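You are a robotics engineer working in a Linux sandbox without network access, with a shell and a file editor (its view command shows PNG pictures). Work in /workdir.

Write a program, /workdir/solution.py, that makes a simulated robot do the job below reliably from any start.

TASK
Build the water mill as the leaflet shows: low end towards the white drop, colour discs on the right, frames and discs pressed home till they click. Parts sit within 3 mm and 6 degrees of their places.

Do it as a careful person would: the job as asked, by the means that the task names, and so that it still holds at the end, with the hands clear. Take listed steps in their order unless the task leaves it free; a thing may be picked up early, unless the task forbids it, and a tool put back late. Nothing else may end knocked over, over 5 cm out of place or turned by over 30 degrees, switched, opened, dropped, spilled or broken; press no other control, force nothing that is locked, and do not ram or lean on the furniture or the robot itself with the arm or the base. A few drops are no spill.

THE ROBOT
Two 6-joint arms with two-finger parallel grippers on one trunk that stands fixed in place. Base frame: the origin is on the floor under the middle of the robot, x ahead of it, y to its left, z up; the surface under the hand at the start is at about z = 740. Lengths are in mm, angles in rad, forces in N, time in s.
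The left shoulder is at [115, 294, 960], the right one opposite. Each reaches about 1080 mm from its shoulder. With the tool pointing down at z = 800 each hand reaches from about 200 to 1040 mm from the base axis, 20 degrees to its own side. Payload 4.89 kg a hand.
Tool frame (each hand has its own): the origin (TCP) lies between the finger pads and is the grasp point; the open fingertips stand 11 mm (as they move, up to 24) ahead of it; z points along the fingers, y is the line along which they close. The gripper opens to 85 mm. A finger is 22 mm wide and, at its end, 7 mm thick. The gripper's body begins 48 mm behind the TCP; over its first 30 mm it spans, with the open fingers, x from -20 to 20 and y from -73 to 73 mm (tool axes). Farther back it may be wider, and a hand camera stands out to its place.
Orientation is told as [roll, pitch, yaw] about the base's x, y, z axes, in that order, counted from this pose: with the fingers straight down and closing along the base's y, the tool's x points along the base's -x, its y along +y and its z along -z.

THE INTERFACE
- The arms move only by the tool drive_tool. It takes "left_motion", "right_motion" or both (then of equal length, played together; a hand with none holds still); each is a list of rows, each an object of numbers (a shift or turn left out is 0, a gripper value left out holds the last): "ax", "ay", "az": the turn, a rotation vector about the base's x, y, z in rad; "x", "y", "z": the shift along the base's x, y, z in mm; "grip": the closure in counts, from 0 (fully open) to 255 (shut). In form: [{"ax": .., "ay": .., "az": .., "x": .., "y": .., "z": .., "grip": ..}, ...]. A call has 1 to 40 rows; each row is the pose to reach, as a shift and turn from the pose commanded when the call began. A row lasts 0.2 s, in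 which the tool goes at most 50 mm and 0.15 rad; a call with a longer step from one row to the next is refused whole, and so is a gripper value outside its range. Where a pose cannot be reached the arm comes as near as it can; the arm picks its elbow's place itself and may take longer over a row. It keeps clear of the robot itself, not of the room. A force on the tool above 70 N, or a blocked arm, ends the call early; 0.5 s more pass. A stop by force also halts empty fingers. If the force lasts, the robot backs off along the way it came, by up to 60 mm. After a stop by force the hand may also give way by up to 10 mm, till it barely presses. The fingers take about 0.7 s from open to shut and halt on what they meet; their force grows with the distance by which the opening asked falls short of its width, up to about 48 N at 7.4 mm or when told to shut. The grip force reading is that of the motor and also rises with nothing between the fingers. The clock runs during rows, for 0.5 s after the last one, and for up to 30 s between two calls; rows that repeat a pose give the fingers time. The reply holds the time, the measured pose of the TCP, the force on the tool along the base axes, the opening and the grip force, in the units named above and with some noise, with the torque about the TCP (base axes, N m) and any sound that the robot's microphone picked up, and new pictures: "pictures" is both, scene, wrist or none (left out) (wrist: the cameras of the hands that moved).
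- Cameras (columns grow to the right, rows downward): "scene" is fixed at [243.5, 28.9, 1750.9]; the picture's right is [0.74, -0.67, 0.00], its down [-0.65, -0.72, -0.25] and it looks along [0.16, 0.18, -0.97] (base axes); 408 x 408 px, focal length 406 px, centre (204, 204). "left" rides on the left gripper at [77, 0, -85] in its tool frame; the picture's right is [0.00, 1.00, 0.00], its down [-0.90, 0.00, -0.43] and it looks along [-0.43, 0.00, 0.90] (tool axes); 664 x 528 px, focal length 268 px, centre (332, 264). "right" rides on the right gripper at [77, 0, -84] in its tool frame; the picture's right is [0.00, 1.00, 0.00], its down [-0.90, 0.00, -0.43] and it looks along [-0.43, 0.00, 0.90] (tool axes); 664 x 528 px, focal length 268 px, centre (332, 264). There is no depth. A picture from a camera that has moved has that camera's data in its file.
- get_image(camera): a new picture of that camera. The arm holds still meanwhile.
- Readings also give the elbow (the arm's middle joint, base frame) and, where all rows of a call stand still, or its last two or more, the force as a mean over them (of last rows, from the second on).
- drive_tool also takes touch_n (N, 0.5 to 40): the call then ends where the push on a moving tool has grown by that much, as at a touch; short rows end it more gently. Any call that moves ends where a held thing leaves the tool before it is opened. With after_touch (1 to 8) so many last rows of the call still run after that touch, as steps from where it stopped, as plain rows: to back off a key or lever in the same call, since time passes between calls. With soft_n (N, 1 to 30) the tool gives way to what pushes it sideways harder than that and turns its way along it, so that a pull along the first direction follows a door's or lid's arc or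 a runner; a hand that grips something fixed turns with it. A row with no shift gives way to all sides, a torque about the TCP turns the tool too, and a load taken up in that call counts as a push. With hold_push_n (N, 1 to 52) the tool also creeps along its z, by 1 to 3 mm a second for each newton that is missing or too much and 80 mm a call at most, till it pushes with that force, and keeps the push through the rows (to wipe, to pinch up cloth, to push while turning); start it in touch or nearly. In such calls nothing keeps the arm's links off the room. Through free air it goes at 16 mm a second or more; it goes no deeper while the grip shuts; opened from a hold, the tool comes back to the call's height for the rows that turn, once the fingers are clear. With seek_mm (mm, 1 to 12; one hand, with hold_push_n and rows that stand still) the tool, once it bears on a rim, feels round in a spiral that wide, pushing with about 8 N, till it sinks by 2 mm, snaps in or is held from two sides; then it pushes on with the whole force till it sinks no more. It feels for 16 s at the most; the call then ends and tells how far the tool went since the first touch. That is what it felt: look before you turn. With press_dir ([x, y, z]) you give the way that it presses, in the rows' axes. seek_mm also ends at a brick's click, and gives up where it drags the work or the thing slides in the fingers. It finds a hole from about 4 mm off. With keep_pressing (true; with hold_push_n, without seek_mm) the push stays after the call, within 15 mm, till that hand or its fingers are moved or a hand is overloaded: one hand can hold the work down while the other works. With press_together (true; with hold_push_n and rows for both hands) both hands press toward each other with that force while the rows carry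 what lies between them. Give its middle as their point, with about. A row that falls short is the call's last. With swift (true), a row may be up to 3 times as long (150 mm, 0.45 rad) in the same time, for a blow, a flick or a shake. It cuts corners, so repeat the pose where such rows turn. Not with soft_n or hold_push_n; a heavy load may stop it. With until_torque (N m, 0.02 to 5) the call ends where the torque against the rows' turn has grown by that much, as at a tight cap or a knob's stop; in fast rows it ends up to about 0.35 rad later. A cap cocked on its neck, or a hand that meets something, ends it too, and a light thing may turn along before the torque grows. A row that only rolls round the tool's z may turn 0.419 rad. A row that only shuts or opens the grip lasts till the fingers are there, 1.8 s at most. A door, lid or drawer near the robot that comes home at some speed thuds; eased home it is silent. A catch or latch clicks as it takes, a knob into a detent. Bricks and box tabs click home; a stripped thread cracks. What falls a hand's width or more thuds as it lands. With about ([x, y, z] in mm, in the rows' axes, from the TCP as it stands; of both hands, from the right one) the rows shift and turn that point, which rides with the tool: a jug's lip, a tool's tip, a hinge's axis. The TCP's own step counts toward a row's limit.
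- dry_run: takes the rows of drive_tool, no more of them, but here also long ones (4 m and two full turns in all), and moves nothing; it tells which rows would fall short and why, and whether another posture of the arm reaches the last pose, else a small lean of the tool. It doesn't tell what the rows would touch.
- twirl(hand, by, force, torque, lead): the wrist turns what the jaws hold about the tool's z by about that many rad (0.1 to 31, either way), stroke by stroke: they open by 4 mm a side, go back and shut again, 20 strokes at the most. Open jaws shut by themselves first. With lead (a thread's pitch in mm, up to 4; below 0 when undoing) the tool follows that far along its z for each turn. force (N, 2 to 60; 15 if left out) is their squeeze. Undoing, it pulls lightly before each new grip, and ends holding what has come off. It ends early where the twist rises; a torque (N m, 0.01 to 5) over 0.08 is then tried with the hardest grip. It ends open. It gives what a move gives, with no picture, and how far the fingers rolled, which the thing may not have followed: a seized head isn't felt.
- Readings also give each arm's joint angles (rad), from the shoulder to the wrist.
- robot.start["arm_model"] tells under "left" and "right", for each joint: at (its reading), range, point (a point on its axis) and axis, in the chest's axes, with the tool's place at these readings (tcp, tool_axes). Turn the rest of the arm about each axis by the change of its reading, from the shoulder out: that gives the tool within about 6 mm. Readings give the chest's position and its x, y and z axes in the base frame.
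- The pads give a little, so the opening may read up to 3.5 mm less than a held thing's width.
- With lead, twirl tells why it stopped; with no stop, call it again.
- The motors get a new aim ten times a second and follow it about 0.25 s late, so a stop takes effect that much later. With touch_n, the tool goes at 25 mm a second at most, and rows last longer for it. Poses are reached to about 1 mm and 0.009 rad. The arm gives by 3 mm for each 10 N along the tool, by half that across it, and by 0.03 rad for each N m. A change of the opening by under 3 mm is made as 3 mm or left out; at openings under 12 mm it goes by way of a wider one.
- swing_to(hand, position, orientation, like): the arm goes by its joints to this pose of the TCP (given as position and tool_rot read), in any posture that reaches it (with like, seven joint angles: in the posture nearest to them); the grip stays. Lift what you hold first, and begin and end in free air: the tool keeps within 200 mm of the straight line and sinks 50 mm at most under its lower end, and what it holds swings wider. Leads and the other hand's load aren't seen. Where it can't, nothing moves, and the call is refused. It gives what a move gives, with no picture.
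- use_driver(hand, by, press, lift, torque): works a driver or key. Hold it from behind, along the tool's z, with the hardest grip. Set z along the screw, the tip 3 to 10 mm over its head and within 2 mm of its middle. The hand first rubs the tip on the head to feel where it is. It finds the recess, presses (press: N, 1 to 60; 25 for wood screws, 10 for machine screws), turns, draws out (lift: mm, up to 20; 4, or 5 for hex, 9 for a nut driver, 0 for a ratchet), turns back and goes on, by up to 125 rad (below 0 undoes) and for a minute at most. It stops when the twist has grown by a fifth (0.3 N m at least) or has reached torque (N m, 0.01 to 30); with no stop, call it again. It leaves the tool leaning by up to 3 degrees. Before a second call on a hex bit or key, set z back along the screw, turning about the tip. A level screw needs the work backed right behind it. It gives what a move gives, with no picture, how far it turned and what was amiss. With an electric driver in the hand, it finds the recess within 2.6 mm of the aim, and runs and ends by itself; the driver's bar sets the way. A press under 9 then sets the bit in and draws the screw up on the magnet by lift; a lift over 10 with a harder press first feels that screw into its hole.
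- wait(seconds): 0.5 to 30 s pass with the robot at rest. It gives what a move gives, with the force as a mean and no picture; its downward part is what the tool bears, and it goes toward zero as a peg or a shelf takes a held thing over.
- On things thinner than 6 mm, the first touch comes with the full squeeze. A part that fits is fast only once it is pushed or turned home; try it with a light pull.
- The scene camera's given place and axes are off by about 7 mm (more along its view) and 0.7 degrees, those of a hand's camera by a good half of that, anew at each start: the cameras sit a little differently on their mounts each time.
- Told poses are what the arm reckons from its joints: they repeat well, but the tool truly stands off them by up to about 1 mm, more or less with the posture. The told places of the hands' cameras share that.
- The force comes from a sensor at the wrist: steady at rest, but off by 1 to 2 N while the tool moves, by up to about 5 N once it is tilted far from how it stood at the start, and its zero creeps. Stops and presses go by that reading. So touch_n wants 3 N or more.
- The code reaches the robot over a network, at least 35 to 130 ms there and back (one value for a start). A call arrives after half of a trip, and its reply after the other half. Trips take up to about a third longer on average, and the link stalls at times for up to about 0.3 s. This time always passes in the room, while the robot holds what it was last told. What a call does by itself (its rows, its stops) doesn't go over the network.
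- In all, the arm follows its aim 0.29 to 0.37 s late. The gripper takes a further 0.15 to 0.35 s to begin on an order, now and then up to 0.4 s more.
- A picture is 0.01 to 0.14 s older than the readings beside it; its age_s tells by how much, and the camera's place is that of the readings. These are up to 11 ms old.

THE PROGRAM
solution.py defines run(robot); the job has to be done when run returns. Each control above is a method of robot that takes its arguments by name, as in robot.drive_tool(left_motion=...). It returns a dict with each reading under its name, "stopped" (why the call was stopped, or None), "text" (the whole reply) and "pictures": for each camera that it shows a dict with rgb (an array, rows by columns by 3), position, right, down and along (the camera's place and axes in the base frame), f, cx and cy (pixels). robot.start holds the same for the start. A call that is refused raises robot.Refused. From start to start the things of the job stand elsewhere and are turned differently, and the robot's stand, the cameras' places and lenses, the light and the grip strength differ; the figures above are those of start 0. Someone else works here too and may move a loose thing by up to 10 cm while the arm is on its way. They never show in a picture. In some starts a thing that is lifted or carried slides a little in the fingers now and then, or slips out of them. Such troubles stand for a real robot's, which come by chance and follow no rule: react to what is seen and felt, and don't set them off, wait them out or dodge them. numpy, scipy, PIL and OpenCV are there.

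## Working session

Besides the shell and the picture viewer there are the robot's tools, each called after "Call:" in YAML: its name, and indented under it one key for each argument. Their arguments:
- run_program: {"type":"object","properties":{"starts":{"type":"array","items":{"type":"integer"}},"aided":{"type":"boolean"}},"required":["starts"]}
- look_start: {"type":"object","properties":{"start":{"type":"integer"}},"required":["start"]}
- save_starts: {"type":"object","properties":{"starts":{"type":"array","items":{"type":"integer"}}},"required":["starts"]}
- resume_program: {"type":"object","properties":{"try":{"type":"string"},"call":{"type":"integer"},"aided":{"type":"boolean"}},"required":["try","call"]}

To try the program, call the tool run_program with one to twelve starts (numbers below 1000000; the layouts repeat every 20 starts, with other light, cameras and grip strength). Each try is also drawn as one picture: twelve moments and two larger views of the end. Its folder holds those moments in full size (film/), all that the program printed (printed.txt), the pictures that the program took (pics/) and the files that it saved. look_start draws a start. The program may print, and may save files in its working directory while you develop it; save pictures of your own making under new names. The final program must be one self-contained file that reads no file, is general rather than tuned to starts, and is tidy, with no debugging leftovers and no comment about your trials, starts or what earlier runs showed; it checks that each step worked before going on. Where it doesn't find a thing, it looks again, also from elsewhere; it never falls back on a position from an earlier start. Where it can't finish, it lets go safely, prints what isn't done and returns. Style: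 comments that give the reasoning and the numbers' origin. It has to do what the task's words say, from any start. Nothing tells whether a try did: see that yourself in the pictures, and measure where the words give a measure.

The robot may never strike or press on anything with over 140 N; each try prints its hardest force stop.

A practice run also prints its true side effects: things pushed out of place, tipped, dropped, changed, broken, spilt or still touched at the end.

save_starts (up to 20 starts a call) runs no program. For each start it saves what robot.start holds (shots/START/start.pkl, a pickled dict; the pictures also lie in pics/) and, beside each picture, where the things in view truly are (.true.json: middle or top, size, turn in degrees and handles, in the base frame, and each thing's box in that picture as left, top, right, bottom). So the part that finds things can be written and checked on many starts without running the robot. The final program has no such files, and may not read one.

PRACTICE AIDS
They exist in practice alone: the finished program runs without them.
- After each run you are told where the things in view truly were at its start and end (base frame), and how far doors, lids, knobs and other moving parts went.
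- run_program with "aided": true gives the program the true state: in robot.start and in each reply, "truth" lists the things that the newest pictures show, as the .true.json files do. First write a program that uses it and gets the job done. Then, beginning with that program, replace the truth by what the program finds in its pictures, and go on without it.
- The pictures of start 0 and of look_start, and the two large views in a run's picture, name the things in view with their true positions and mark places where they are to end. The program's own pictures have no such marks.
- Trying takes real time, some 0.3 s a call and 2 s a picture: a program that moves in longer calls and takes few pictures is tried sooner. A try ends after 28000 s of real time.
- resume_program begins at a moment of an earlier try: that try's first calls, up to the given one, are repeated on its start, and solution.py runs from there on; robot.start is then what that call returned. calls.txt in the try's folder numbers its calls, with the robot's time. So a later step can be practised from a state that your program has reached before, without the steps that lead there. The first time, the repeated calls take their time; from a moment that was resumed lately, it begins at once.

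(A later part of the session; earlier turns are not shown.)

```bash
cd /workdir && cat src/50_bench.py
```

```text
# ----------------------------------------------------------------- the bench

def block(x0=-3000, x1=3000, y0=-3000, y1=3000, z0=0, z1=3000):
    return faces(box(x0, x1, y0, y1, z0, z1))


class Bench(Rig):
    """Finds the things on the table and keeps track of them."""

    def __init__(self, robot):
        super().__init__(robot)
        self.basin, self.mill = None, []
        self.trays = {}
        # The left wall is not nearer than the arm reaches out at the start.
        balls = self.left.balls(self.left.T)
        self.wall = (balls[:, 1] + balls[:, 3]).max() if balls is not None else 0.0

    def is_loose(self, thing):
        return thing not in (*self.mill, self.left.load, self.right.load)

    def loose(self, shape):
        return [t for t in self.things if t.shape is shape and self.is_loose(t)]

    def furnish(self):
        """Sets the room's blocks from the places of the basin and the trays.

        The table stands along a wall on the left, with a kitchen counter and
        its oven on the right and the leaflet leaning on the wall behind. Each
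        block is drawn at the nearest that these come to the trays. Until a tray
        is found, a high block covers where it and its parts may be.
        """
        x, y = self.basin.place[:2]
        self.room = [block(z1=TABLE)]
        if 1 in self.trays:
            left = self.trays[1].place
        else:
            left = (x - 60, y + 250)
            self.room.append(block(x0=x - 230, y0=y + 150, z1=TABLE + 190))
        if -1 in self.trays:
            right = self.trays[-1].place
        else:
            right = (x - 75, y - 250)
            self.room.append(block(x0=x - 230, y1=y - 120, z1=TABLE + 90))
        self.room += [block(y0=max(self.wall + 5, left[1] + 145)),
                      block(x0=right[0] - 200, y1=right[1] - 160, z1=912),
                      block(x0=right[0] - 50, y1=right[1] - 245, z1=1200)]
        for rear, middle in ((x + 145, y), (left[0] + 180, left[1]), (right[0] + 180, right[1])):
            slope = [(rear, TABLE), (rear + 190, 1005), (rear + 190, 3000), (3000, 3000), (3000, TABLE)]
            self.room.append(faces(prism(slope, 1, middle - 140, middle + 140)))

    def park(self, hand):
        """Takes a hand out of the other's way, to beside the trunk."""
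        for x, y, z in ((290, 380, 1120), (330, 300, 1150), (350, 220, 1200), (400, 150, 1250)):
            T = shift(x, -y * hand.side, z) @ DOWN
            if gap(hand.T, T)[0] < 10 or self.travel(hand, T):
                return
        raise Trouble(f"the {hand.name} hand has no way back")

    # ---- the first look round

    def spot_basin(self, views):
        """Roughly where the basin is: the largest patch of its blue on the table."""
        poses = poses_around(shift(600, 200, TABLE), 420, range(0, 180, 15), 20)
        for view in views:
            for T in best_poses(view, BASIN, poses, 1, 30, least=0.35):
                return Thing(BASIN, T)
        return None

    def place_basin(self, view):
        """Fits the basin in a view from above, its -x end at the white drop."""
        poses = poses_around(levelled(self.basin.T), 130, range(0, 180, 5), 10)
        found = search(view, BASIN, poses, count=1, sigma=(15, 15, 5, 0.01, 0.01, 0.2))
        if not found:
            return False
        ways = [found[0][1].T @ spun("z", half_turn) for half_turn in (0, 180)]
        drop = np.insert(circle(4, 8, (DROP_X, 0)), 2, BASIN_FLOOR, axis=1)
        white = [view.share("white", apply(T, drop)) for T in ways]
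        self.basin.T = ways[int(np.argmax(white))]
        self.basin.T[2, 3] = TABLE
        return max(white) > min(white) + 0.4

    def survey(self):
        """Finds the basin, the trays and the parts, and the left camera's true mount."""
        pictures = self.robot.start["pictures"]
        self.basin = self.spot_basin([View(pictures[name], colour_cast([pictures[name]]))
                                      for name in ("scene", "right", "left")])
        if not self.basin:
            raise Trouble("the basin is not to be seen")
        self.things, self.mill = [self.basin], [self.basin]
        self.furnish()
        self.park(self.right)
        hand, views = self.left, []
        for towards in (0, 45, 90):
            view = self.look_at(hand, self.basin.place, [(towards, 68, 340), (towards, 55, 340)])
            if view and self.place_basin(view):
                views.append(view)
                break
        else:
            raise Trouble("the basin's white drop is not to be seen")
        self.basin.T = levelled(self.basin.T)
        self.furnish()
        # The trays flank the basin. Seen from four sides, it also shows how the camera sits.
        middle = self.basin.place + [0, 0, 20]
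        for aside, sights in ((-170, [(-35, 60, 430), (-15, 55, 430), (0, 50, 430)]),
                              (0, [(45, 50, 250), (30, 55, 270), (60, 60, 270)]),
                              (170, [(90, 55, 420), (75, 55, 420), (60, 55, 420)])):
            views.append(self.look_at(hand, middle + [0, aside, 0], sights))
        over_wheels, over_frames = views[1], views[3]
        views = [view for view in views if view]
        body = Body([self.basin], self.basin.T, (15, 15, 0.4, 0.002, 0.002, 0.1))
        hand.mount = fit(views, [body], reaches=(14, 10, 8, 6, 6, 4, 3, 2, 2), calibrate=True)
        if body.support < 0.4 or not (over_wheels and over_frames):
            raise Trouble("the basin does not show clearly")
        for view in views:
            view.mount, view.T = hand.mount, view.told @ hand.mount
        self.take_stock(over_frames, 1)
        self.take_stock(over_wheels, -1)

    def take_stock(self, view, side):
        """Finds afresh the left (1) or right (-1) tray and the parts left of its set."""
        shapes = LAID_ON[side]
        self.things = [t for t in self.things if t is not self.trays.get(side)
                       and not (t.shape in shapes and self.is_loose(t))]
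        guess = shift(*self.basin.place[:2], TABLE) @ shift(y=265 * side)
        found = search(view, TRAY, poses_around(guess, 120, range(-12, 13, 3), 8), self.things, count=3)
        if not found:
            raise Trouble("a tray is not to be seen")
        tray = self.trays[side] = found[0][1]
        self.things.append(tray)
        self.furnish()
        missing = list(shapes)
        for thing in self.things:
            names = [shape.name for shape in missing]
            if thing.shape.name in names:
                del missing[names.index(thing.shape.name)]
        new = []
        if missing.count(RACKED_FRAME) == 2:    # one hides the other, so they are sought as one
            pair = self.find(view, FRAME_PAIR, tray.place, 210)
            if pair:
                new = [Thing(RACKED_FRAME, pair.T @ shift(y=y)) for y in RACK_Y]
                self.things += new
                missing = missing[2:]
        for shape in missing:
            thing = self.find(view, shape, tray.place, 280)
            if thing:
                new.append(thing)
                self.things.append(thing)
        if new:     # now that it is known what hides what, all fit better
            fit([view], [resting([t], LAID_OUT[t.shape][0]) for t in new], self.things, (6, 4, 3, 2))

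    def find(self, view, shape, near, radius, instead_of=None):
        """A thing of a shape, standing as it was laid out, that is not yet known."""
        height, headings = LAID_OUT[shape]
        known = [t for t in self.things if t is not instead_of]
        poses = poses_around(shift(near[0], near[1], height), radius, headings, 8 if radius > 60 else 5)
        for twin in (t for t in known if t.shape is shape):
            poses = poses[norm(poses[:, :3, 3] - twin.place, axis=1) > 35]
        found = search(view, shape, poses, known, count=5)
        if found and shape is WHEEL:    # only the white axle tells its two ends apart
            ways = np.array([found[0][1].T @ spun("z", half_turn) for half_turn in (0, 180)])
            found = search(view, shape, ways, known, count=2)
        return found[0][1] if found and found[0][0] > 0.45 else None

    # ---- looking again

    def confirm(self, view, thing):
        """Fits a thing where it was last seen; tells whether it is still there."""
        before = thing.T
        body = resting([thing], LAID_OUT[thing.shape][0])
        fit([view], [body], self.things, (8, 6, 4, 3, 2, 2))
        if body.support > 0.45 and body.count > 20 and coverage(view, thing) > 0.5:
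            return True
        thing.T = before
        return False

    def refind(self, view, thing):
        """Finds a loose thing again, also if someone has moved it."""
        if self.confirm(view, thing):
            return True
        found = self.find(view, thing.shape, thing.place, 140, instead_of=thing)
        if found:
            thing.T = found.T
        return bool(found)

    def measure(self, hand):
        """Fits the held part and the mill in one picture."""
        view, load = self.look(hand), hand.load
        others = [t for t in self.things if t is not load]
        held, mill = Body([load], hand.T, IN_HAND), resting(self.mill, TABLE)
        fit([view], [held, mill], others, (8, 6, 4, 3, 2, 2))
        hand.carry(load)
        return held, mill


# The height of each part's origin where it is laid out (in the rack, on the
# chocks, in the socket or on the tray), and the headings that look different.
LAID_OUT = {RACKED_FRAME: (TABLE + 9, range(0, 360, 6)), FRAME_PAIR: (TABLE + 9, range(0, 360, 6)),
            WHEEL: (TABLE + 47, range(0, 360, 12)),
            DISC: (TRAY_FLOOR, [0]), BRIDGE: (TRAY_FLOOR, range(0, 360, 12)),
            HOPPER: (TABLE + 8, range(0, 180, 12)), STRAINER: (TRAY_FLOOR, range(0, 180, 12))}
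LAID_ON = {1: (RACKED_FRAME, RACKED_FRAME, BRIDGE, DISC, DISC), -1: (HOPPER, WHEEL, WHEEL, STRAINER)}
```

```bash
cd /workdir && cat src/60_job.py; echo ------; cat dev/build.py; echo ------; cat dev/x3.py; echo ------; cat dev/hooks.py; echo -----; cat dev/lib.py; echo -----; cat dev/mock.py; cat dev/mockall.sh
```

```text
# ------------------------------------------------------------------- the job

class Grip:
    """The tool's pose T in a thing's axes, the openings to come and go with, the width held."""

    def __init__(self, tip, axes, width, opening, parting):
        self.T = shift(*tip) @ axes @ shift(z=-tip_ahead(width))
        self.width, self.opening, self.parting = width, opening, parting


def frame_grips():
    """By the horn in front of the upper notch, one finger in the notch.

    That is above the frame's centre of mass and leaves its foot in the camera's
    view. The tool leans to keep the wrist off the wall behind the rack. Only a
    finger's last 7 mm are thin enough for the notch, and only close to the horn.
    """
    return [Grip(apply(shift(-1.7, -6 * side, 158) @ axes, (-3, 0, 7)), axes, 26.4, 29.5, 29.5)
            for lean in (25, 30, 35, 42) for side in (1, -1) for axes in [leaning(lean, 90 * side)]]


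def wheel_grips():
    """By the side plates, the fingertips 4 mm short of the hub."""
    return [Grip(apply(axes, (0, 0, -12)), axes, 2 * WHEEL_HALF, 62, 54)
            for spin in (0, 180) for lean in (0, 15, -15, 30, -30, 42, -42)
            for axes in [leaning(lean, 0, spin)]]


def disc_grips():
    """By the rim, the fingers' lowest corners 1 mm above the tray.

    The more the tool leans here, the more upright it is once the disc is turned
    on edge. The camera is on the upper side, where it looks at the face.
    """
    return [Grip(apply(spun("z", towards) @ shift(2, 0, 1) @ leaning(lean, 0, 180), (11, 0, 0)),
                 leaning(lean, towards, 180), 2 * DISC_RADIUS, 64, 60)
            for lean in (55, 61, 49) for towards in sorted(range(-90, 270, 15), key=lambda a: abs(a - 90))]


def upright_disc_grips():
    return [grip for towards in (0, 90, 45, 135) for grip in block_grips(0, 2, towards, 2 * DISC_RADIUS, 64, 60)]


def block_grips(x, floor, towards, width, opening, parting):
    """Across an upright block, the fingers' lowest corners just above `floor`."""
    return [Grip((x, 0, floor + 11 * abs(np.sin(np.radians(lean)))), leaning(lean, towards, spin),
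                 width, opening, parting)
            for lean in (0, 12, -12, 24, -24, 36, -36) for spin in (0, 180)]


class Place:
    """Where a part goes in the mill's axes, and how.

    `goals` are the poses that are all the same to the mill. The part comes from
    the direction `way` and may first meet the mill `entry` mm before its goal.
    """

    def __init__(self, name, shape, grips, goals, entry, way=UP):
        self.name, self.shape, self.grips = name, shape, grips
        self.goals, self.entry, self.way = goals, entry, np.array(way, float)
        self.exit = UP * 45 if self.way @ UP else self.way * 25 + UP * 15     # for the open hand


def leaflet():
    """The places of the parts, in the leaflet's order."""
    def turns(T, axis, degrees):
        return [T @ spun(axis, angle) for angle in range(0, 360, degrees)]

    slots = [shift(SLOT_X, y, SLOT_FLOOR) for y in (SLOT_Y, -SLOT_Y)]
    axles = [shift(SLOT_X + x, 0, SLOT_FLOOR + floor + AXLE_RADIUS) for x, floor, _ in NOTCHES]
    bridge = shift(SLOT_X + PIN_X - HOLE_X, 0, SLOT_FLOOR + FRAME_TOP)
    hopper = bridge @ shift(COLLAR_X, 0, COLLAR_TOP - HOPPER_NECK)
    places = [Place(f"{which} frame", RACKED_FRAME, frame_grips(), slots, SLOT_TOP - SLOT_FLOOR)
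              for which in ("first", "second")]
    places += [Place(f"{which} wheel", WHEEL, wheel_grips(), turns(axle, "y", 15), top - floor + 3)
               for which, axle, (_, floor, top) in zip(("lower", "upper"), axles, NOTCHES)]
    places += [Place(f"{which} disc", DISC, disc_grips(),
                     turns(axle @ shift(y=LONG_END + DISC_BORE) @ spun("x", 90), "z", 15), DISC_BORE, (0, -1, 0))
               for which, axle in zip(("lower", "upper"), axles)]
    return places + [
        Place("bridge", BRIDGE, block_grips(COLLAR_X, 43, 0, 34, 50, 46), [bridge], PIN_TOP - FRAME_TOP),
        Place("hopper", HOPPER, block_grips(0, HOPPER_TOP - 16, 90, 56, 72, 68), turns(hopper, "z", 180), HOPPER_NECK),
        Place("strainer", STRAINER, block_grips(0, TAB_TOP - 22, 0, 14, 34, 26),
              turns(hopper @ shift(z=STRAINER_SEAT), "z", 180), HOPPER_TOP - STRAINER_SEAT)]


class Job(Bench):
    """The left hand places all parts; the right one only helps to press the discs on."""

    def fits(self, hand, T, opening, ignore=(), shifts=(UP * 45,), room=0.5):
        """Whether a hand has some room at a pose and at some shifts from it."""
        poses = [T] + [shift(*way) @ T for way in shifts]
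        return self.clearance(hand, poses, self.obstacles(hand, ignore), opening, enough=room) > room

    def plan(self, hand, place):
        """For each grip, the goals at which the hand is clear with it, the best first.

        The best is where the tool is most upright and, of the two slots, the one
        further ahead of the camera.
        """
        free = [goal for goal in place.goals if not any(
            thing.shape.name == place.shape.name and gap(thing.T, self.basin.T @ goal)[0] < 20 for thing in self.mill)]
        shifts = [place.exit, place.way * (place.entry + 20)] @ self.basin.T[:3, :3].T
        plans = {}
        for grip in place.grips:
            def rank(goal):
                z = (goal @ grip.T)[:3, 2]
                return round(z[2], 3), -z @ goal[:3, 3]

            plans[grip] = [goal for goal in sorted(free, key=rank)[:5]
                           if self.fits(hand, self.basin.T @ goal @ grip.T, grip.parting, shifts=shifts, room=3)]
        return {grip: goals for grip, goals in plans.items() if goals}

    def usable(self, hand, thing, grips, T=None):
        """The grips that have room at a thing, or would have if it stood at T."""
        T = thing.T if T is None else T
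        return (grip for grip in grips if self.fits(hand, T @ grip.T, grip.opening, [thing]))

    def take(self, hand, thing, grips, rise=45):
        """Grasps a thing with the first grip that has room, looking again just before.

        Returns that grip, or None if none of them can be reached.
        """
        for _ in range(5):
            grip = next((grip for grip in self.usable(hand, thing, grips)
                         if self.travel(hand, shift(z=rise) @ thing.T @ grip.T, grip.opening)), None)
            if not grip:
                return None
            planned = thing.T @ grip.T
            if not self.refind(self.look(hand), thing):
                raise Trouble(f"the {thing.shape.name} is not to be seen")
            at = thing.T @ grip.T
            if gap(at, planned)[0] > 8 or gap(at, planned)[1] > 0.1:
                continue
            self.slide(hand, shift(z=rise - 10) @ at)
            if not self.feel(hand, at, 8):
                self.grip(hand, 0)
                if abs(hand.opening - grip.width) < 3:
                    hand.width = hand.opening
                    hand.carry(thing)
                    self.slide(hand, shift(z=25) @ hand.aim, 8)
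                    return grip
                self.grip(hand, grip.opening)
            self.slide(hand, shift(z=rise) @ at)
        raise Trouble(f"the {thing.shape.name} could not be grasped")

    def let_go(self, hand, opening, way=UP * 45):
        hand.carry(None)
        self.grip(hand, opening)
        self.slide(hand, shift(*way) @ hand.aim, 12)

    def move_out(self, hand, disc, grips):
        """Moves a disc, taken from above, to where one of the leaning grips has room.

        The wheels' tray is free by now on both sides of their chocks.
        """
        upright = self.take(hand, disc, upright_disc_grips())
        if not upright:
            raise Trouble("the disc is out of reach")
        for y, x in itertools.product((80, -80), (40, 95, -10)):
            spot = levelled(self.trays[-1].T @ shift(x, y))
            spot[2, 3] = TRAY_FLOOR
            held = pose(spot[:3, 3], levelled(disc.T)[:3, :3]) @ inv(hand.hold)
            body = np.insert(apply(spot, [(0, 0, 34)]), 3, DISC_RADIUS + 4, axis=1)
            if self.obstacles(hand).distance(body) < 0:
                continue
            load, hand.load = hand.load, None
            roomy = self.fits(hand, held, upright.parting, [disc]) and any(self.usable(hand, disc, grips, spot))
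            hand.load = load
            if roomy and self.travel(hand, shift(z=25) @ held):
                self.feel(hand, shift(z=-3) @ held, 5, 1.5)
                self.let_go(hand, upright.parting)
                return
        raise Trouble("there is no room to turn the disc")

    def insert(self, hand, place, goals):
        """Brings the load to a goal, lined up by sight; where it catches, a little aside."""
        way, entry = place.way, place.entry
        u, v = np.eye(3)[np.abs(way) < 0.5]

        def tool(offset):
            return self.basin.T @ shift(*offset) @ goal @ inv(hand.hold)

        for goal in goals:
            if self.travel(hand, tool(way * (entry + 20))):
                break
        else:
            raise Trouble(f"there is no way to the {place.name}'s place")
        self.measure(hand)
        # Downwards the touch tells the end. Sideways the mill slides before a touch
        # is felt, so the part first goes 5 mm in, and the picture tells if it caught.
        stages = (-3,) if way @ UP else (entry - 5, 0.5)
        for aside in (0 * u, 0 * u, v, -v, u, -u):
            self.slide(hand, tool(aside + way * (entry + 5)))
            self.measure(hand)
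            self.slide(hand, tool(aside + way * (entry + 2)))
            for height in stages:
                self.feel(hand, tool(aside + way * height), 5, 1.2)
                self.measure(hand)
                left = (apply(inv(self.basin.T), hand.load.place) - goal[:3, 3]) @ way
                print("   left", show(inv(self.basin.T @ goal) @ hand.load.T))
                if left > max(height, 0) + 3:
                    break
            else:
                return goal
        raise Trouble(f"the {place.name} does not go into its place")

    def press(self, pushes):
        """Presses harder step by step until it clicks, and eases off.

        `pushes` gives each hand's pose at the touch and the direction to press in.
        """
        def go(force):
            goals = {hand: shift(*give(T, force * way)) @ T for hand, (T, way) in pushes.items()}
            self.drive({hand: [blend(hand.aim, T, min(k / 5, 1)) for k in range(1, 8)] for hand, T in goals.items()})

        for force in (12, 22, 32, 42, 52):      # push fits take up to 45 N
            if not self.clicks:
                go(force)
        go(0)
        if not self.clicks:
            raise Trouble("it did not click")

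    def poke(self, hand, point, way):
        """Brings the shut fingertips 15 mm before a point; gives their pose at the touch."""
        obstacles = self.obstacles(hand)
        towards = np.degrees(np.arctan2(way[1], way[0]))
        for roll, lean, spin in itertools.product((0, 25, -25, 45), (40, 32, 50, 25, 60), (0, 180)):
            axes = pose(axes=turn(np.radians(-roll) * way * np.sign(way[1]))) @ leaning(lean, towards, spin)
            edges = apply(axes, [(x, 0, tip_ahead(0)) for x in (-11, 11)])
            T = shift(*point - edges[np.argmax(edges @ way)]) @ axes
            before = shift(*-15 * way) @ T
            if self.clearance(hand, [before], obstacles, 0) > 6 and self.travel(hand, before, 0):
                return T
        raise Trouble(f"the {hand.name} hand cannot get at the axle")

    def press_disc(self, goal):
        """The mill is light, so one hand presses the disc and the other the axle's far end."""
        x, _, z = goal[:3, 3]
        along = self.basin.T[:3, 1]
        ends = [((x, LONG_END + DISC_BORE - DISC_THICK - 1, z), along), ((x, SHORT_END, z), -along)]
        ends.sort(key=lambda end: end[1][1])
        pushes = {hand: (self.poke(hand, apply(self.basin.T, point), way), way)
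                  for hand, (point, way) in zip((self.left, self.right), ends)}
        self.drive({hand: [blend(hand.aim, T, min(k / 5, 1)) for k in range(1, 7)] for hand, (T, _) in pushes.items()})
        try:
            self.press(pushes)
        finally:
            self.drive({hand: [shift(*-back * way) @ T for back in (7, 15, 15)] for hand, (T, way) in pushes.items()})
            self.park(self.right)

    def check(self, hand, thing, goal):
        view = self.look(hand)
        thing.T = self.basin.T @ goal
        part = Body([thing], thing.T, (4, 4, 4, 0.05, 0.05, 0.05))
        fit([view], [part, resting(self.mill, TABLE)], self.things)
        print("   check", show(inv(self.basin.T @ goal) @ thing.T))
        thing.T = self.basin.T @ goal
        self.mill.append(thing)

    def build(self, place):
        hand = self.left
        # The parts nearest to the robot's middle leave the most room for the hand.
        thing = min(self.loose(place.shape), key=lambda t: norm(t.place[:2]))
        plans = self.plan(hand, place)
        grip = self.take(hand, thing, plans)
        if not grip and thing.shape is DISC:
            self.move_out(hand, thing, plans)
            grip = self.take(hand, thing, plans)
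        if not grip:
            raise Trouble(f"the {place.name} is out of reach")
        self.clicks = 0
        if thing.shape is RACKED_FRAME:
            thing.shape = FRAME
        goal = self.insert(hand, place, plans[grip])
        if thing.shape is FRAME:
            self.press({hand: (hand.aim, -UP)})
        self.let_go(hand, grip.parting, self.basin.T[:3, :3] @ place.exit)
        self.check(hand, thing, goal)
        if thing.shape is DISC:
            self.press_disc(goal)
------
# python3 dev/build.py [exp.py] [checkpoint.pkl] [-v N]   (no arguments: the clean program)
import sys,glob,base64,zlib,pickle
a=sys.argv[1:]; v=1
if '-v' in a: i=a.index('-v'); v=int(a[i+1]); del a[i:i+2]
s=''.join(open(f).read() for f in sorted(glob.glob('/workdir/src/[0-9]*.py'))).rstrip()+'\n'
if a:
    st=None
    if len(a)>1:
        raw=open(glob.glob(a[1])[0],'rb').read(); st=base64.b64encode(zlib.compress(raw)).decode(); print('resume after call',pickle.loads(raw)[0])
    s+=f'\nVERBOSE={v}\nDRAW={int(v>0)}\nSTATE={st!r}\n'+open('/workdir/dev/hooks.py').read()+open(a[0]).read()+'\nrun=guarded(run)\n'
compile(s,'solution.py','exec'); open('/workdir/solution.py','w').write(s)
------
def run(robot):
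    j=begin(robot)
    if not j.basin: j.survey(); checkpoint(j,'surveyed')
    for k,place in enumerate(leaflet()):
        if k<len(j.mill)-1: continue
        print('=====',place.name); j.build(place); checkpoint(j,f's{k}')
------

# ======== development hooks
import pickle, base64, time, zlib
from PIL import Image
SHAPES={k:s for k,s in list(globals().items()) if isinstance(s,Shape)}
def show(T): return f"{T[:3,3].round(1)} {Rotation.from_matrix(T[:3,:3]).as_euler('xyz',True).round(2)}"
class Spy:
    def __init__(s,robot,n=0): s.r=robot; s.start=robot.start; s.Refused=robot.Refused; s.n=n; s.pic=0; s.last=None
    def __getattr__(s,name):
        f=getattr(s.r,name)
        def call(**kw):
            r=f(**kw); s.n+=1
            if name=='dry_run':
                if VERBOSE>1 or 'short' in r['text']: print(f'#{s.n} dry',r['text'][:300])
            elif name=='get_image': print(f'#{s.n} look',kw['camera']); s.last=r
            else:
                s.last=r
                for h in('left','right'):
                    if h+'_motion' in kw or name=='wait' and h=='left':
                        o={k:v for k,v in kw.items() if 'motion' not in k}; m=kw.get(h+'_motion',[{}])
                        print(f"#{s.n} t{r['t']} {h[0]} {len(m)}r{'' if 'grip' not in m[0] else ' g%d'%m[0]['grip']} {o or ''} p{r[h+'_position']} F{r[h+'_ft_force']} M{r[h+'_wrist_torque']} o{r[h+'_opening']}",(r['stopped'] or '')[:110],{k:v for k,v in r.items() if 'sound' in k or 'hear' in k} or '')
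                if VERBOSE>2: print(r['text'])
            return r
        return call
def overlay(view,things,others=(),sc=2):
    im=cv2.resize((255*(view.image/255.)**0.8).astype('uint8'),None,fx=sc,fy=sc,interpolation=cv2.INTER_CUBIC)
    for t in things:
        P,n,c,_,s=visible_edges(view,t,[o for o in dict.fromkeys([*things,*others]) if o is not t]+view.hiders); uv=view.project(apply(t.T,P))
        for p,sl in zip(uv,s):
            q=np.round((p+0.5)*sc-0.5).astype(int); im[q[1]:q[1]+2,q[0]:q[0]+2]=(255,0,255) if sl else (0,255,255)
    return Image.fromarray(im[::-1,::-1].copy())
def freeze(o,memo):
    if isinstance(o,Shape): return ('@shape',[k for k,s in SHAPES.items() if s is o][0])
    if isinstance(o,Spy): return ('@robot',)
    if type(o).__name__ in ('Thing','Hand','Job','Grip'):
        if id(o) in memo: return ('@ref',id(o))
        memo.add(id(o)); return ('@obj',id(o),type(o).__name__,{k:freeze(v,memo) for k,v in o.__dict__.items()})
    if isinstance(o,list): return [freeze(v,memo) for v in o]
    if isinstance(o,dict): return {k:freeze(v,memo) for k,v in o.items()}
    return o
def thaw(o,memo,robot):
    if isinstance(o,tuple) and o and isinstance(o[0],str) and o[0][0]=='@':
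        if o[0]=='@shape': return SHAPES.get(o[1]) or SHAPES[o[1].upper()]
        if o[0]=='@robot': return robot
        if o[0]=='@ref': return memo[o[1]]
        x=memo[o[1]]=object.__new__(globals()[o[2]]); x.__dict__.update({k:thaw(v,memo,robot) for k,v in o[3].items()}); return x
    if isinstance(o,list): return [thaw(v,memo,robot) for v in o]
    if isinstance(o,dict): return {k:thaw(v,memo,robot) for k,v in o.items()}
    return o
def checkpoint(job,name):
    pickle.dump((job.robot.n,freeze(job,set())),open(f'cp_{name}.pkl','wb')); print(f'== checkpoint {name} after call {job.robot.n}')
def begin(robot):
    global SPY,JOB
    np.set_printoptions(suppress=True,linewidth=200)
    if STATE:
        n,st=pickle.loads(zlib.decompress(base64.b64decode(STATE))); SPY=Spy(robot,n); JOB=thaw(st,{},SPY)
    else:
        SPY=Spy(robot); JOB=Job(SPY)
    return JOB
_fit,_search,_look=fit,search,Rig.look
QUIET=[0]
def search(view,shape,*a,**k):
    QUIET[0]+=1; r=_search(view,shape,*a,**k); QUIET[0]-=1
    print('   search',shape.name,[(round(float(s),2),t.place.round().tolist(),round(heading(t.T))) for s,t in r[:3]]); return r
def fit(views,bodies,others=(),*a,**k):
    r=_fit(views,bodies,others,*a,**k)
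    if not QUIET[0]:
        for b in bodies: print(f'   fit {b.things[0].shape.name} sup {b.support:.2f} n {b.count} dx {b.x[:3].round(2)} {np.degrees(b.x[3:]).round(2)} -> {show(b.things[0].T)}')
        if k.get('calibrate'): print('   mount',show(r))
        if DRAW: overlay(views[-1],[t for b in bodies for t in b.things],others).save(f'fit_{SPY.n:03d}.jpg',quality=88)
    return r
def look(self,hand):
    v=_look(self,hand)
    if DRAW: pickle.dump((SPY.last['pictures'][hand.name],hand.name,freeze(self,set()),SPY.last.get('truth')),open(f'view_{SPY.n:03d}.pkl','wb'))
    return v
Rig.look=look

import traceback
def guarded(f):
    def run(robot):
        try: f(robot)
        except Exception as e: print(''.join(traceback.format_exception(e)[-4:])[:900])
    return run
-----
import sys,glob,pickle,json,time
sys.path.insert(0,'/workdir/dev')
exec(''.join(open(f).read() for f in sorted(glob.glob('/workdir/src/[0-9]*.py'))))
from PIL import Image
from mont import load,mont
def overlay(view,things,sc=2,crop=None,others=()):
    im=cv2.resize((255*(view.image/255.)**0.8).astype('uint8'),None,fx=sc,fy=sc,interpolation=cv2.INTER_CUBIC)
    allp=[]
    for t in things:
        P,n,c,_,s=visible_edges(view,t,[o for o in [*things,*others] if o is not t]+(view.hiders if t.shape.name!='pads' else [])); uv=view.project(apply(t.T,P)); allp.append(uv)
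        for p,sl in zip(uv,s):
            q=np.round((p+0.5)*sc-0.5).astype(int); k=1+(sc>1.5); im[q[1]:q[1]+k,q[0]:q[0]+k]=(255,0,255) if sl else (0,255,255)
    if crop and allp:
        a=np.vstack(allp); lo=np.maximum(a.min(0)-crop,0)*sc; hi=(a.max(0)+crop)*sc
        im=im[int(lo[1]):int(hi[1]),int(lo[0]):int(hi[0])]
    return Image.fromarray(im[::-1,::-1].copy())
NAMES={'mill basin':(BASIN,90,740),'side frame':(FRAME,90,749),'paddle wheel':(WHEEL,-93+3,787),'colour disc':(DISC,0,745),'yellow bridge':(BRIDGE,90,745),'orange hopper':(HOPPER,90,748),'hopper strainer':(STRAINER,90,745),'frame tray':(TRAY,90,740),'wheel tray':(TRAY,90,740)}
def true_things(lst):
    out=[]
    for t in lst:
        if t['name'] in NAMES:
            sh,dy,z=NAMES[t['name']]; out.append(Thing(sh,shift(*t['centre'][:2],z)@spun('z',t['yaw']+dy)))
    return out
def show(T): return f"{T[:3,3].round(1)} {Rotation.from_matrix(T[:3,:3]).as_euler('xyz',True).round(2)}"
_h=open('/workdir/dev/hooks.py').read()
SHAPES={k:s for k,s in list(globals().items()) if isinstance(s,Shape)}
class Spy: pass
exec(_h[_h.index('def freeze'):_h.index('def checkpoint')])
def runpath(run,st=None): return glob.glob(f'/workdir/runs/{int(run):03d}_start*')[0]
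def getview(run,n):
    pic,name,st,truth=pickle.load(open(f'{runpath(run)}/view_{n:03d}.pkl','rb')); j=thaw(st,{},None); h=getattr(j,name)
    v=View(pic,h.cast,h.mount); v.hiders=[j.left.fingers(),j.right.fingers()]; v.pads=h.pads(); return v,j,h
def getcp(run,name): return thaw(pickle.load(open(f'{runpath(run)}/cp_{name}.pkl','rb'))[1],{},None)
np.set_printoptions(suppress=True,linewidth=200)
def residuals(v,t,others,key=None):
    P,n,c,s,b=visible_edges(v,t,[o for o in others if o is not t]+v.hiders); W=apply(t.T,P)
    m,su=find_edges(v,v.project(W),n,c,b,2); d=apply(inv(v.T),W)[:,2]; mm=m*d/v.focal
    G={}
    for p,x,w,sl,nn,cc in zip(P,mm,su,s,n,c): G.setdefault(key(p,sl,nn,cc),[]).append((x,w))
    for k in sorted(G):
        a=np.array(G[k]); ok=a[:,1]>0.15
        if len(a)>=5: print('     ',k,len(a),ok.sum(),round(np.median(a[ok,0]),2) if ok.any() else None)
def why(j,h,T,opening,ignore=()):
    a=posture(h.side,T)
    if a is None: return 'IK'
    b=h.balls(T,opening)
    if b is None: return f'roll{a[0][5]:.1f}'
    best=[]
    def d(planes): 
        x=(b[:,:3]@planes[:,:3].T+planes[:,3]).max(1)-b[:,3]; return x.min(),x.argmin()
    for k,p in enumerate(j.room): best.append((*d(p),f'room{k}'))
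    for t in j.things:
        if t is not h.load and t not in ignore:
            for p in t.shape.blocks: best.append((*d(p@inv(t.T)),t.shape.name))
    o=j.other(h); ob=o.balls(o.T); x=norm(b[:,None,:3]-ob[:,:3],axis=2)-b[:,3:]-ob[:,3]; best.append((x.min(),x.min(1).argmin(),'arm'))
    c,k,nm=min(best); part=['upper','elbow','fore','w1','w2','w3','body','cam','finger','load'][np.searchsorted([7,10,19,23,26,31,32,34,52],k,side='right')]
    return f'{c:.0f}:{part}-{nm}'
-----
# offline reach check: perfect robot, true things
exec(open('/workdir/dev/lib.py').read())
import builtins
class Fake:
    class Refused(Exception): pass
    def __init__(s,st): s.start=st
class Mock(Job):
    def reachable(s,hand,poses): return True
    def drive(s,paths,grip=None,**o):
        for h,p in paths.items():
            if not o and grip is None or len(p)>2:
                c=s.clearance(h,p,s.obstacles(h),None) if False else 0
            if not h.can_follow([h.aim]+list(p)): s.log.append('!follow')
            h.T=h.aim=p[-1]; s.rowcount+=len(p)
            if grip is not None: h.opening=grip if grip or not s.width else s.width
            if h.load: h.load.T=h.T@h.hold
        s.clicks+=1
        return {'stopped':None}
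    def look(s,h): return None
    def measure(s,h,*a): pass
    def refind(s,v,t): return True
    def check(s,h,t,goal): t.T=s.basin.T@goal; s.mill.append(t)
    def take(s,hand,thing,grips,*a):
        s.width=list(grips)[0].width if grips else 0
        g=super().take(hand,thing,grips,*a); s.width=0; s.log.append(f'g{s.place.grips.index(g)}/{len(grips)}' if g in s.place.grips else 'up' if g else 'none'); return g
    def feel(s,h,goal,*a):
        s.drive({h:[goal]}); return False
    def poke(s,hand,p,w):
        T=super().poke(hand,p,w); s.log.append(f'{hand.name[0]}{np.degrees(np.arccos(-T[2,2])):.0f}'); return T
def truth(n):
    out={}
    for f in glob.glob(f'/workdir/shots/{n}/pics/*.true.json'):
        for t in json.load(open(f))['things']: out[(t['name'],tuple(t['centre']))]=t
    return list(out.values())
def setup(n):
    st=pickle.load(open(f'/workdir/shots/{n}/start.pkl','rb')); j=Mock(Fake(st)); j.log=[]; j.width=0; j.rowcount=0
    for t in true_things(truth(n)):
        if t.shape is FRAME: t.shape=RACKED_FRAME
        if t.shape is DISC: t.T=shift(*t.place)
        j.things.append(t)
    if sum(t.shape is TRAY for t in j.things)<2:
        f=min([t for t in j.things if t.shape is RACKED_FRAME],key=lambda t:t.place[1]); j.things.append(Thing(TRAY,f.T@shift(-47,-35,-9)))
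    j.basin=[t for t in j.things if t.shape is BASIN][0]; j.mill=[j.basin]
    for t in j.things:
        if t.shape is TRAY: j.trays[1 if t.place[1]>j.basin.place[1] else -1]=t
    for t in j.things:
        if t.shape is WHEEL: t.T=shift(*t.place)@spun('z',heading(j.trays[-1].T))@shift(y=9)
    j.furnish(); return j
if __name__=='__main__':
    _p=print
    for n in map(int,sys.argv[1:]) if sys.argv[1:] else range(20):
        j=setup(n); t0=time.time(); print=lambda *a,**k:None
        if len(j.things)!=12: j.log.append(f'({len(j.things)} things)')
        try:
            j.park(j.right)
            for place in leaflet():
                j.place=place; j.log.append('|'); j.build(place)
        except Exception as e: j.log.append(f'FAIL {place.name}: {e!r}')
        print=_p; print(n,j.basin.place[:2],round(heading(j.basin.T)),' '.join(j.log),j.rowcount,f'{time.time()-t0:.0f}s',flush=True)
cd /workdir; (python3 dev/mock.py 0 1 2 3 4 5 6 7 8 9 > /tmp/m1.txt 2>&1 &  python3 dev/mock.py 10 11 12 13 14 15 16 17 18 19 > /tmp/m2.txt 2>&1; wait); cat /tmp/m1.txt /tmp/m2.txt
```

```bash
cd /workdir && ls runs | tail -12; ls runs/021_start4 runs/021_start4/film; cat runs/021_start4/printed.txt | cut -c1-220; cat runs/021_start4/calls.txt | tail -8 | cut -c1-200
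```

```text
015_start0
016_start0
017_start0
018_start0
019_start0
020_start0
021_start1
021_start2
021_start3
021_start4
021_start5
021_start6
runs/021_start4:
calls.txt
cp_surveyed.pkl
film
film.png
fit_014.jpg
fit_017.jpg
pics
printed.txt
solution.py
view_005.pkl
view_008.pkl
view_011.pkl
view_014.pkl
view_017.pkl

runs/021_start4/film:
00_0s.png
01_0s.png
02_6s.png
03_6s.png
04_11s.png
05_11s.png
06_21s.png
07_21s.png
08_27s.png
09_27s.png
10_32s.png
11_32s.png
#2 t3.5 r 11r  p[290.0, -379.8, 1120.0] F[0.1, -0.2, 0.7] M[0.03, 0.03, -0.01] o85.1  
#4 t5.6 l 7r  p[521.1, 119.6, 982.4] F[-0.7, 0.6, -0.3] M[-0.08, -0.14, -0.01] o85.1  
#5 look left
   search basin [(0.96, [572.0, 156.0, 733.0], 0)]
#7 t8.1 l 6r  p[475.7, 53.4, 1073.0] F[-0.7, 1.0, 0.0] M[-0.12, -0.12, 0.01] o85.1  
#8 look left
#10 t11.4 l 12r  p[533.9, 118.7, 909.4] F[-0.6, -1.4, -0.8] M[0.21, -0.14, 0.01] o85.1  
#11 look left
#13 t13.7 l 7r  p[572.1, 188.4, 1052.4] F[-0.3, -1.9, -1.2] M[0.3, -0.06, -0.08] o85.1  
#14 look left
   fit basin sup 0.93 n 2181 dx [-4.72 -0.59 -1.49] [-0.05  0.14  0.62] -> [567.4 155.7 738.5] [-0.05  0.14  0.61]
   mount [-2.7  2.9 -5.6] [ 0.56  0.48 -0.48]
   search tray [(0.64, [590.0, 400.0, 741.0], 0), (0.62, [593.0, 400.0, 741.0], 0), (0.42, [587.0, 403.0, 740.0], -1)]
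   search frame [(0.98, [638.0, 468.0, 748.0], -1), (0.98, [638.0, 468.0, 748.0], -1), (0.98, [638.0, 468.0, 748.0], -1)]
   search bridge [(0.94, [635.0, 341.0, 745.0], 90), (0.94, [635.0, 341.0, 745.0], 90), (0.94, [635.0, 341.0, 745.0], 90)]
   search disc [(0.82, [496.0, 359.0, 745.0], 6), (0.8, [496.0, 458.0, 745.0], 2), (0.79, [496.0, 456.0, 745.0], 0)]
   search disc [(0.8, [496.0, 458.0, 745.0], 2), (0.79, [496.0, 456.0, 745.0], 0), (0.76, [495.0, 458.0, 745.0], 0)]
   fit frame sup 0.96 n 165 dx [ 0.02  0.24 -0.44] [0.07 0.06 0.39] -> [637.5 439.9 748.6] [ 0.07  0.06 -0.14]
   fit frame sup 0.99 n 144 dx [ 0.02 -1.24 -0.36] [ 0.01 -0.07 -0.46] -> [638.  495.4 748.6] [ 0.01 -0.07 -0.99]
   fit bridge sup 0.95 n 321 dx [ 0.61 -0.15 -0.24] [ 0.01 -0.02 -0.  ] -> [635.3 341.3 744.8] [ 0.01 -0.02 89.77]
   fit disc sup 0.78 n 69 dx [-0.2  1.1 -0. ] [-0.01  0.   -3.91] -> [495.8 360.1 745. ] [-0.01  0.    2.5 ]
   fit disc sup 0.80 n 70 dx [-0.46  0.96  0.03] [ 0.01  0.   -1.75] -> [495.4 459.1 745. ] [ 0.01  0.   -0.17]
   search tray [(0.88, [557.0, -97.0, 741.0], 0), (0.86, [562.0, -97.0, 740.0], 0), (0.86, [562.0, -97.0, 740.0], 0)]
   search hopper [(0.96, [456.0, -32.0, 748.0], 0), (0.96, [456.0, -32.0, 748.0], -180), (0.96, [456.0, -32.0, 748.0], 0)]
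   search wheel [(0.92, [554.0, -97.0, 787.0], 0), (0.79, [554.0, -97.0, 787.0], -180), (0.34, [551.0, -99.0, 787.0], 103)]
   search wheel [(0.92, [554.0, -97.0, 786.0], 0), (0.8, [554.0, -97.0, 786.0], -180)]
   search wheel [(0.85, [654.0, -96.0, 787.0], 1), (0.75, [654.0, -96.0, 787.0], -179), (0.38, [652.0, -96.0, 787.0], -74)]
   search wheel [(0.85, [654.0, -97.0, 786.0], 1), (0.75, [654.0, -97.0, 786.0], -179)]
   search strainer [(1.0, [459.0, -163.0, 745.0], 3), (1.0, [459.0, -163.0, 745.0], 3), (0.83, [459.0, -146.0, 745.0], 3)]
   fit hopper sup 0.96 n 102 dx [ 0.38 -0.54 -0.09] [0.04 0.01 0.02] -> [456.  -32.7 747.9] [0.04 0.01 0.18]
   fit wheel sup 0.92 n 239 dx [ 0.15 -0.21 -0.47] [ 0.11 -0.   -0.02] -> [554.6 -97.6 786.5] [ 0.11 -0.    0.48]
   fit wheel sup 0.85 n 226 dx [ 0.21 -0.3  -0.43] [ 0.04  0.   -0.01] -> [654.5 -97.  786.6] [0.04 0.   0.84]
   fit strainer sup 1.00 n 69 dx [ 0.46 -1.27  0.06] [-0.02 -0.   -0.  ] -> [ 459.9 -163.9  745.1] [-0.02 -0.    3.24]
== checkpoint surveyed after call 14
===== first frame
#16 t23.2 l 7r g166  p[636.1, 430.0, 968.2] F[0.4, -1.7, -0.8] M[0.25, 0.01, -0.03] o30.4  
#17 look left
   fit frame sup 0.99 n 222 dx [ 3.88 -0.28 -0.8 ] [ 0.   -0.05  0.09] -> [641.3 439.6 748.2] [ 0.   -0.05 -0.05]
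#18 t24.5 l 2r  p[639.7, 429.2, 958.1] F[0.5, -1.4, -0.4] M[0.18, 0.04, -0.01] o30.4  
#19 t26.8 l 8r {'touch_n': 8} p[639.6, 429.2, 922.8] F[0.4, -1.8, -0.9] M[0.26, 0.04, -0.01] o30.4  
#20 t28.2 l 2r g255  p[639.5, 429.2, 922.9] F[0.1, -1.8, -0.2] M[0.25, 0.05, -0.01] o26.4  
#21 t29.9 l 5r  p[639.6, 429.2, 947.8] F[1.0, -1.9, -1.7] M[0.27, 0.13, 0.0] o26.4  
#23 t31.5 l 14r  p[628.3, 386.6, 1008.4] F[0.6, -1.4, -1.2] M[0.24, 0.11, 0.0] o0.0 stopped in row 5 (left hand): the held thing left the tool; the commanded pose is now the measured one 
  File "solution.py", line 961, in travel
    self.follow(hand, path, opening)
    ~~~~~~~~~~~^^^^^^^^^^^^^^^^^^^^^
  File "solution.py", line 901, in follow
    reply = self.drive({hand: part}, grip)
  File "solution.py", line 894, in drive
    raise Trouble(f"the {name} has left the fingers")
<run_path>.Trouble: the frame has left the fingers

16 23.2 s drive_tool
17 23.3 s get_image
18 24.5 s drive_tool
19 26.8 s drive_tool
20 28.2 s drive_tool
21 29.9 s drive_tool
22 30.1 s dry_run
23 31.5 s drive_tool
```

```bash
cd /workdir && cat runs/021_start5/printed.txt | cut -c1-220; echo; head -60 runs/021_start6/printed.txt | cut -c1-220
```

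```text
#2 t5.2 r 18r  p[290.0, -379.8, 1120.2] F[0.6, 0.3, 0.6] M[-0.05, 0.07, 0.02] o85.2  
#4 t7.5 l 7r  p[481.2, 139.6, 982.0] F[-0.3, 0.3, 0.0] M[-0.04, -0.03, 0.0] o85.2  
#5 look left
   search basin [(0.25, [510.0, 129.0, 761.0], 90)]
#7 t10.2 l 6r  p[414.4, 26.6, 1072.3] F[-0.5, 0.2, -0.4] M[-0.02, -0.08, 0.03] o85.2  
#8 look left
#10 t13.7 l 12r  p[471.6, 91.2, 909.8] F[-0.5, -0.5, 1.2] M[0.02, 0.0, 0.04] o85.2  
#11 look left
#13 t16.3 l 7r  p[509.7, 161.1, 1053.0] F[0.3, 0.1, 0.2] M[-0.03, 0.04, 0.02] o85.2  
#14 look left
   fit basin sup 0.19 n 474 dx [-1.31 -5.09  1.57] [-0.11  0.11 -1.39] -> [515.2 127.8 741.6] [-0.11  0.11 88.12]
   mount [ 2.9  3.3 -1.7] [ 1.33 -1.88 -0.05]
  File "solution.py", line 1565, in run
    try: f(robot)
         ~^^^^^^^
  File "solution.py", line 1570, in run
    if not j.basin: j.survey(); checkpoint(j,'surveyed')
                    ~~~~~~~~^^
  File "solution.py", line 1109, in survey
    raise Trouble("the basin does not show clearly")
<run_path>.Trouble: the basin does not show clearly


#2 t3.3 r 10r  p[290.1, -380.0, 1120.3] F[0.6, 0.4, -0.3] M[-0.05, 0.08, 0.0] o85.2  
#4 t5.6 l 8r  p[721.3, 179.5, 982.2] F[0.0, 0.4, 0.4] M[-0.07, 0.0, 0.0] o85.2  
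#5 look left
   search basin [(0.88, [749.0, 197.0, 735.0], -5)]
#7 t8.0 l 6r  p[652.5, 93.7, 1072.2] F[-0.3, 0.1, 0.6] M[-0.03, -0.03, 0.0] o85.2  
#8 look left
#10 t11.3 l 12r  p[710.3, 158.7, 909.9] F[0.1, 1.1, 1.0] M[-0.19, 0.09, -0.03] o85.2  
#11 look left
#13 t13.6 l 7r  p[748.4, 228.8, 1052.8] F[-0.2, 1.0, -0.3] M[-0.09, 0.02, -0.02] o85.2  
#14 look left
   fit basin sup 0.90 n 2145 dx [ 1.24  1.   -1.19] [-0.01  0.11  0.76] -> [749.9 197.6 738.8] [-0.01  0.11 -4.15]
   mount [-1.9  4.3 -1.5] [ 0.14  0.56 -0.5 ]
   search tray [(0.69, [728.0, 453.0, 741.0], 1), (0.67, [728.0, 454.0, 741.0], 1), (0.64, [734.0, 454.0, 741.0], 1)]
   search frame [(0.95, [776.0, 523.0, 749.0], 1), (0.95, [776.0, 524.0, 748.0], 1), (0.95, [776.0, 524.0, 748.0], 1)]
   search bridge [(0.93, [778.0, 395.0, 745.0], 92), (0.93, [777.0, 395.0, 745.0], 92), (0.93, [778.0, 395.0, 745.0], 92)]
   search disc [(0.73, [638.0, 410.0, 745.0], 2), (0.72, [637.0, 410.0, 745.0], 3), (0.69, [634.0, 509.0, 745.0], 4)]
   search disc [(0.69, [634.0, 509.0, 745.0], 4), (0.65, [634.0, 508.0, 745.0], 0), (0.63, [636.0, 510.0, 745.0], 0)]
   fit frame sup 0.90 n 204 dx [ 0.21  0.76 -0.42] [0.08 0.04 0.04] -> [776.3 495.5 748.6] [0.08 0.04 1.12]
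   fit frame sup 1.00 n 150 dx [-0.02 -0.38 -0.28] [ 0.03 -0.05  0.34] -> [775.  551.3 748.7] [ 0.03 -0.05  1.43]
   fit bridge sup 0.92 n 317 dx [ 0.5  -0.09  0.14] [-0.02 -0.15  0.01] -> [777.6 395.8 745.1] [-0.02 -0.15 91.98]
   fit disc sup 0.75 n 65 dx [-0.29  0.43  0.02] [0.01 0.01 1.32] -> [637.4 410.7 745. ] [0.01 0.01 3.14]
   fit disc sup 0.72 n 61 dx [ 0.02 -0.03  0.03] [0.01 0.   1.44] -> [634.2 509.3 745. ] [0.01 0.   5.88]
   search tray [(0.79, [802.0, -65.0, 741.0], 5), (0.79, [802.0, -65.0, 741.0], 4), (0.74, [802.0, -65.0, 741.0], 5)]
   search hopper [(0.91, [695.0, -11.0, 748.0], 6), (0.9, [695.0, -11.0, 748.0], -174), (0.87, [695.0, -10.0, 748.0], 7)]
   search wheel [(0.79, [797.0, -68.0, 787.0], 5), (0.7, [796.0, -68.0, 787.0], -176), (0.39, [796.0, -68.0, 787.0], -113)]
   search wheel [(0.8, [797.0, -69.0, 786.0], 5), (0.7, [797.0, -69.0, 786.0], -176)]
   search wheel [(0.68, [896.0, -61.0, 787.0], -175), (0.37, [895.0, -61.0, 787.0], -80), (0.29, [832.0, -79.0, 787.0], 139)]
   search wheel [(0.8, [896.0, -61.0, 786.0], 5), (0.68, [896.0, -61.0, 786.0], -175)]
   search strainer [(0.31, [985.0, 107.0, 745.0], -6), (0.31, [977.0, 110.0, 745.0], 159), (0.28, [985.0, 106.0, 745.0], 174)]
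   fit hopper sup 0.92 n 97 dx [ 0.45 -0.63 -0.27] [0.03 0.   0.  ] -> [695.3 -11.1 747.7] [0.03 0.   6.33]
   fit wheel sup 0.81 n 204 dx [ 0.44 -0.57 -0.38] [0.08 0.   0.01] -> [797.2 -69.2 786.6] [0.08 0.   4.7 ]
   fit wheel sup 0.81 n 213 dx [ 0.51 -0.58 -0.44] [ 0.07 -0.    0.04] -> [896.9 -61.6 786.6] [ 0.07 -0.    5.1 ]
== checkpoint surveyed after call 14
===== first frame
#16 t22.8 l 7r g166  p[774.9, 485.3, 968.6] F[-0.2, 1.2, 0.0] M[-0.11, 0.01, -0.01] o30.4  
#17 look left
   fit frame sup 0.93 n 210 dx [ 3.14 -0.66 -0.54] [ 0.02 -0.02  0.57] -> [779.4 494.9 748.5] [ 0.02 -0.02  1.69]
#18 t24.1 l 2r  p[778.4, 484.7, 958.4] F[-0.6, 1.5, -0.1] M[-0.16, -0.04, -0.02] o30.4  
#19 t26.3 l 8r {'touch_n': 8} p[777.5, 484.0, 923.3] F[-0.2, 1.5, 0.1] M[-0.17, 0.01, 0.01] o30.4  
#20 t27.8 l 2r g255  p[777.4, 483.9, 923.5] F[-0.4, 1.7, 0.6] M[-0.21, 0.0, 0.0] o26.4  
#21 t29.5 l 5r  p[777.7, 484.4, 948.8] F[-0.1, 1.6, -1.8] M[-0.12, 0.04, -0.01] o26.4  
#23 t33.3 l 15r  p[763.1, 237.7, 958.9] F[0.0, 1.4, -0.5] M[-0.19, 0.04, 0.0] o26.4  
#24 look left
   fit frame sup 0.98 n 256 dx [0.33 0.53 0.53] [-0.41  0.13 -0.14] -> [763.7 248.5 783.2] [ 0.01  0.6  -3.7 ]
   fit basin sup 0.97 n 197 dx [ 0.46  0.13 -0.81] [ 0.02 -0.02 -0.11] -> [750.4 197.7 739.2] [ 0.02 -0.02 -4.26]
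#25 t34.6 l 2r  p[764.1, 238.1, 945.0] F[-0.3, 1.4, -0.5] M[-0.17, 0.03, -0.01] o26.4  
#26 look left
   fit frame sup 0.97 n 252 dx [-0.12  0.06 -0.4 ] [-0.01 -0.06  0.02] -> [766.1 249.1 769.8] [ 0.13  0.15 -4.22]
   fit basin sup 0.94 n 191 dx [ 0.02 -0.05 -0.55] [ 0.03 -0.02  0.03] -> [750.4 197.6 739.5] [ 0.03 -0.02 -4.23]
#27 t36.0 l 2r  p[764.0, 237.8, 941.7] F[-0.5, 1.0, -0.3] M[-0.14, -0.01, -0.03] o26.4  
#28 t40.6 l 19r {'touch_n': 5} p[763.5, 238.0, 924.0] F[0.0, 1.1, 0.3] M[-0.1, 0.02, 0.01] o26.4 stopped in row 19 (left hand): the force on the tool changed by as much as was asked; the commanded pose now l 
#29 look left
   fit frame sup 0.95 n 183 dx [ 0.6   0.12 -0.24] [-0.03 -0.15 -0.07] -> [765.4 249.1 748.8] [ 0.39  0.14 -4.15]
   fit basin sup 0.93 n 187 dx [-0.45 -0.25 -0.46] [ 0.04 -0.04 -0.11] -> [749.9 197.4 739.5] [ 0.04 -0.04 -4.33]
   left [-0.4  0.8  1.2] [0.35 0.18 0.18]
#30 t42.9 l 7r  p[763.4, 238.4, 923.8] F[-0.5, 0.7, 10.6] M[-0.22, 0.09, 0.05] o26.4  
#31 t45.0 l 7r  p[763.6, 238.5, 922.6] F[-4.9, 0.4, 16.5] M[-0.06, 0.11, 0.06] o26.4  {'heard': 'snap'}
#32 t47.0 l 7r  p[763.4, 237.9, 922.7] F[-0.5, 1.1, -3.2] M[-0.02, -0.11, -0.04] o26.4  
#33 t48.3 l 2r g166  p[763.7, 238.2, 923.8] F[-0.3, 1.6, -0.3] M[-0.17, 0.01, -0.01] o29.2  
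#34 t50.0 l 5r  p[763.5, 238.2, 968.8] F[-0.2, 1.8, -0.8] M[-0.15, 0.01, -0.04] o29.2  
```

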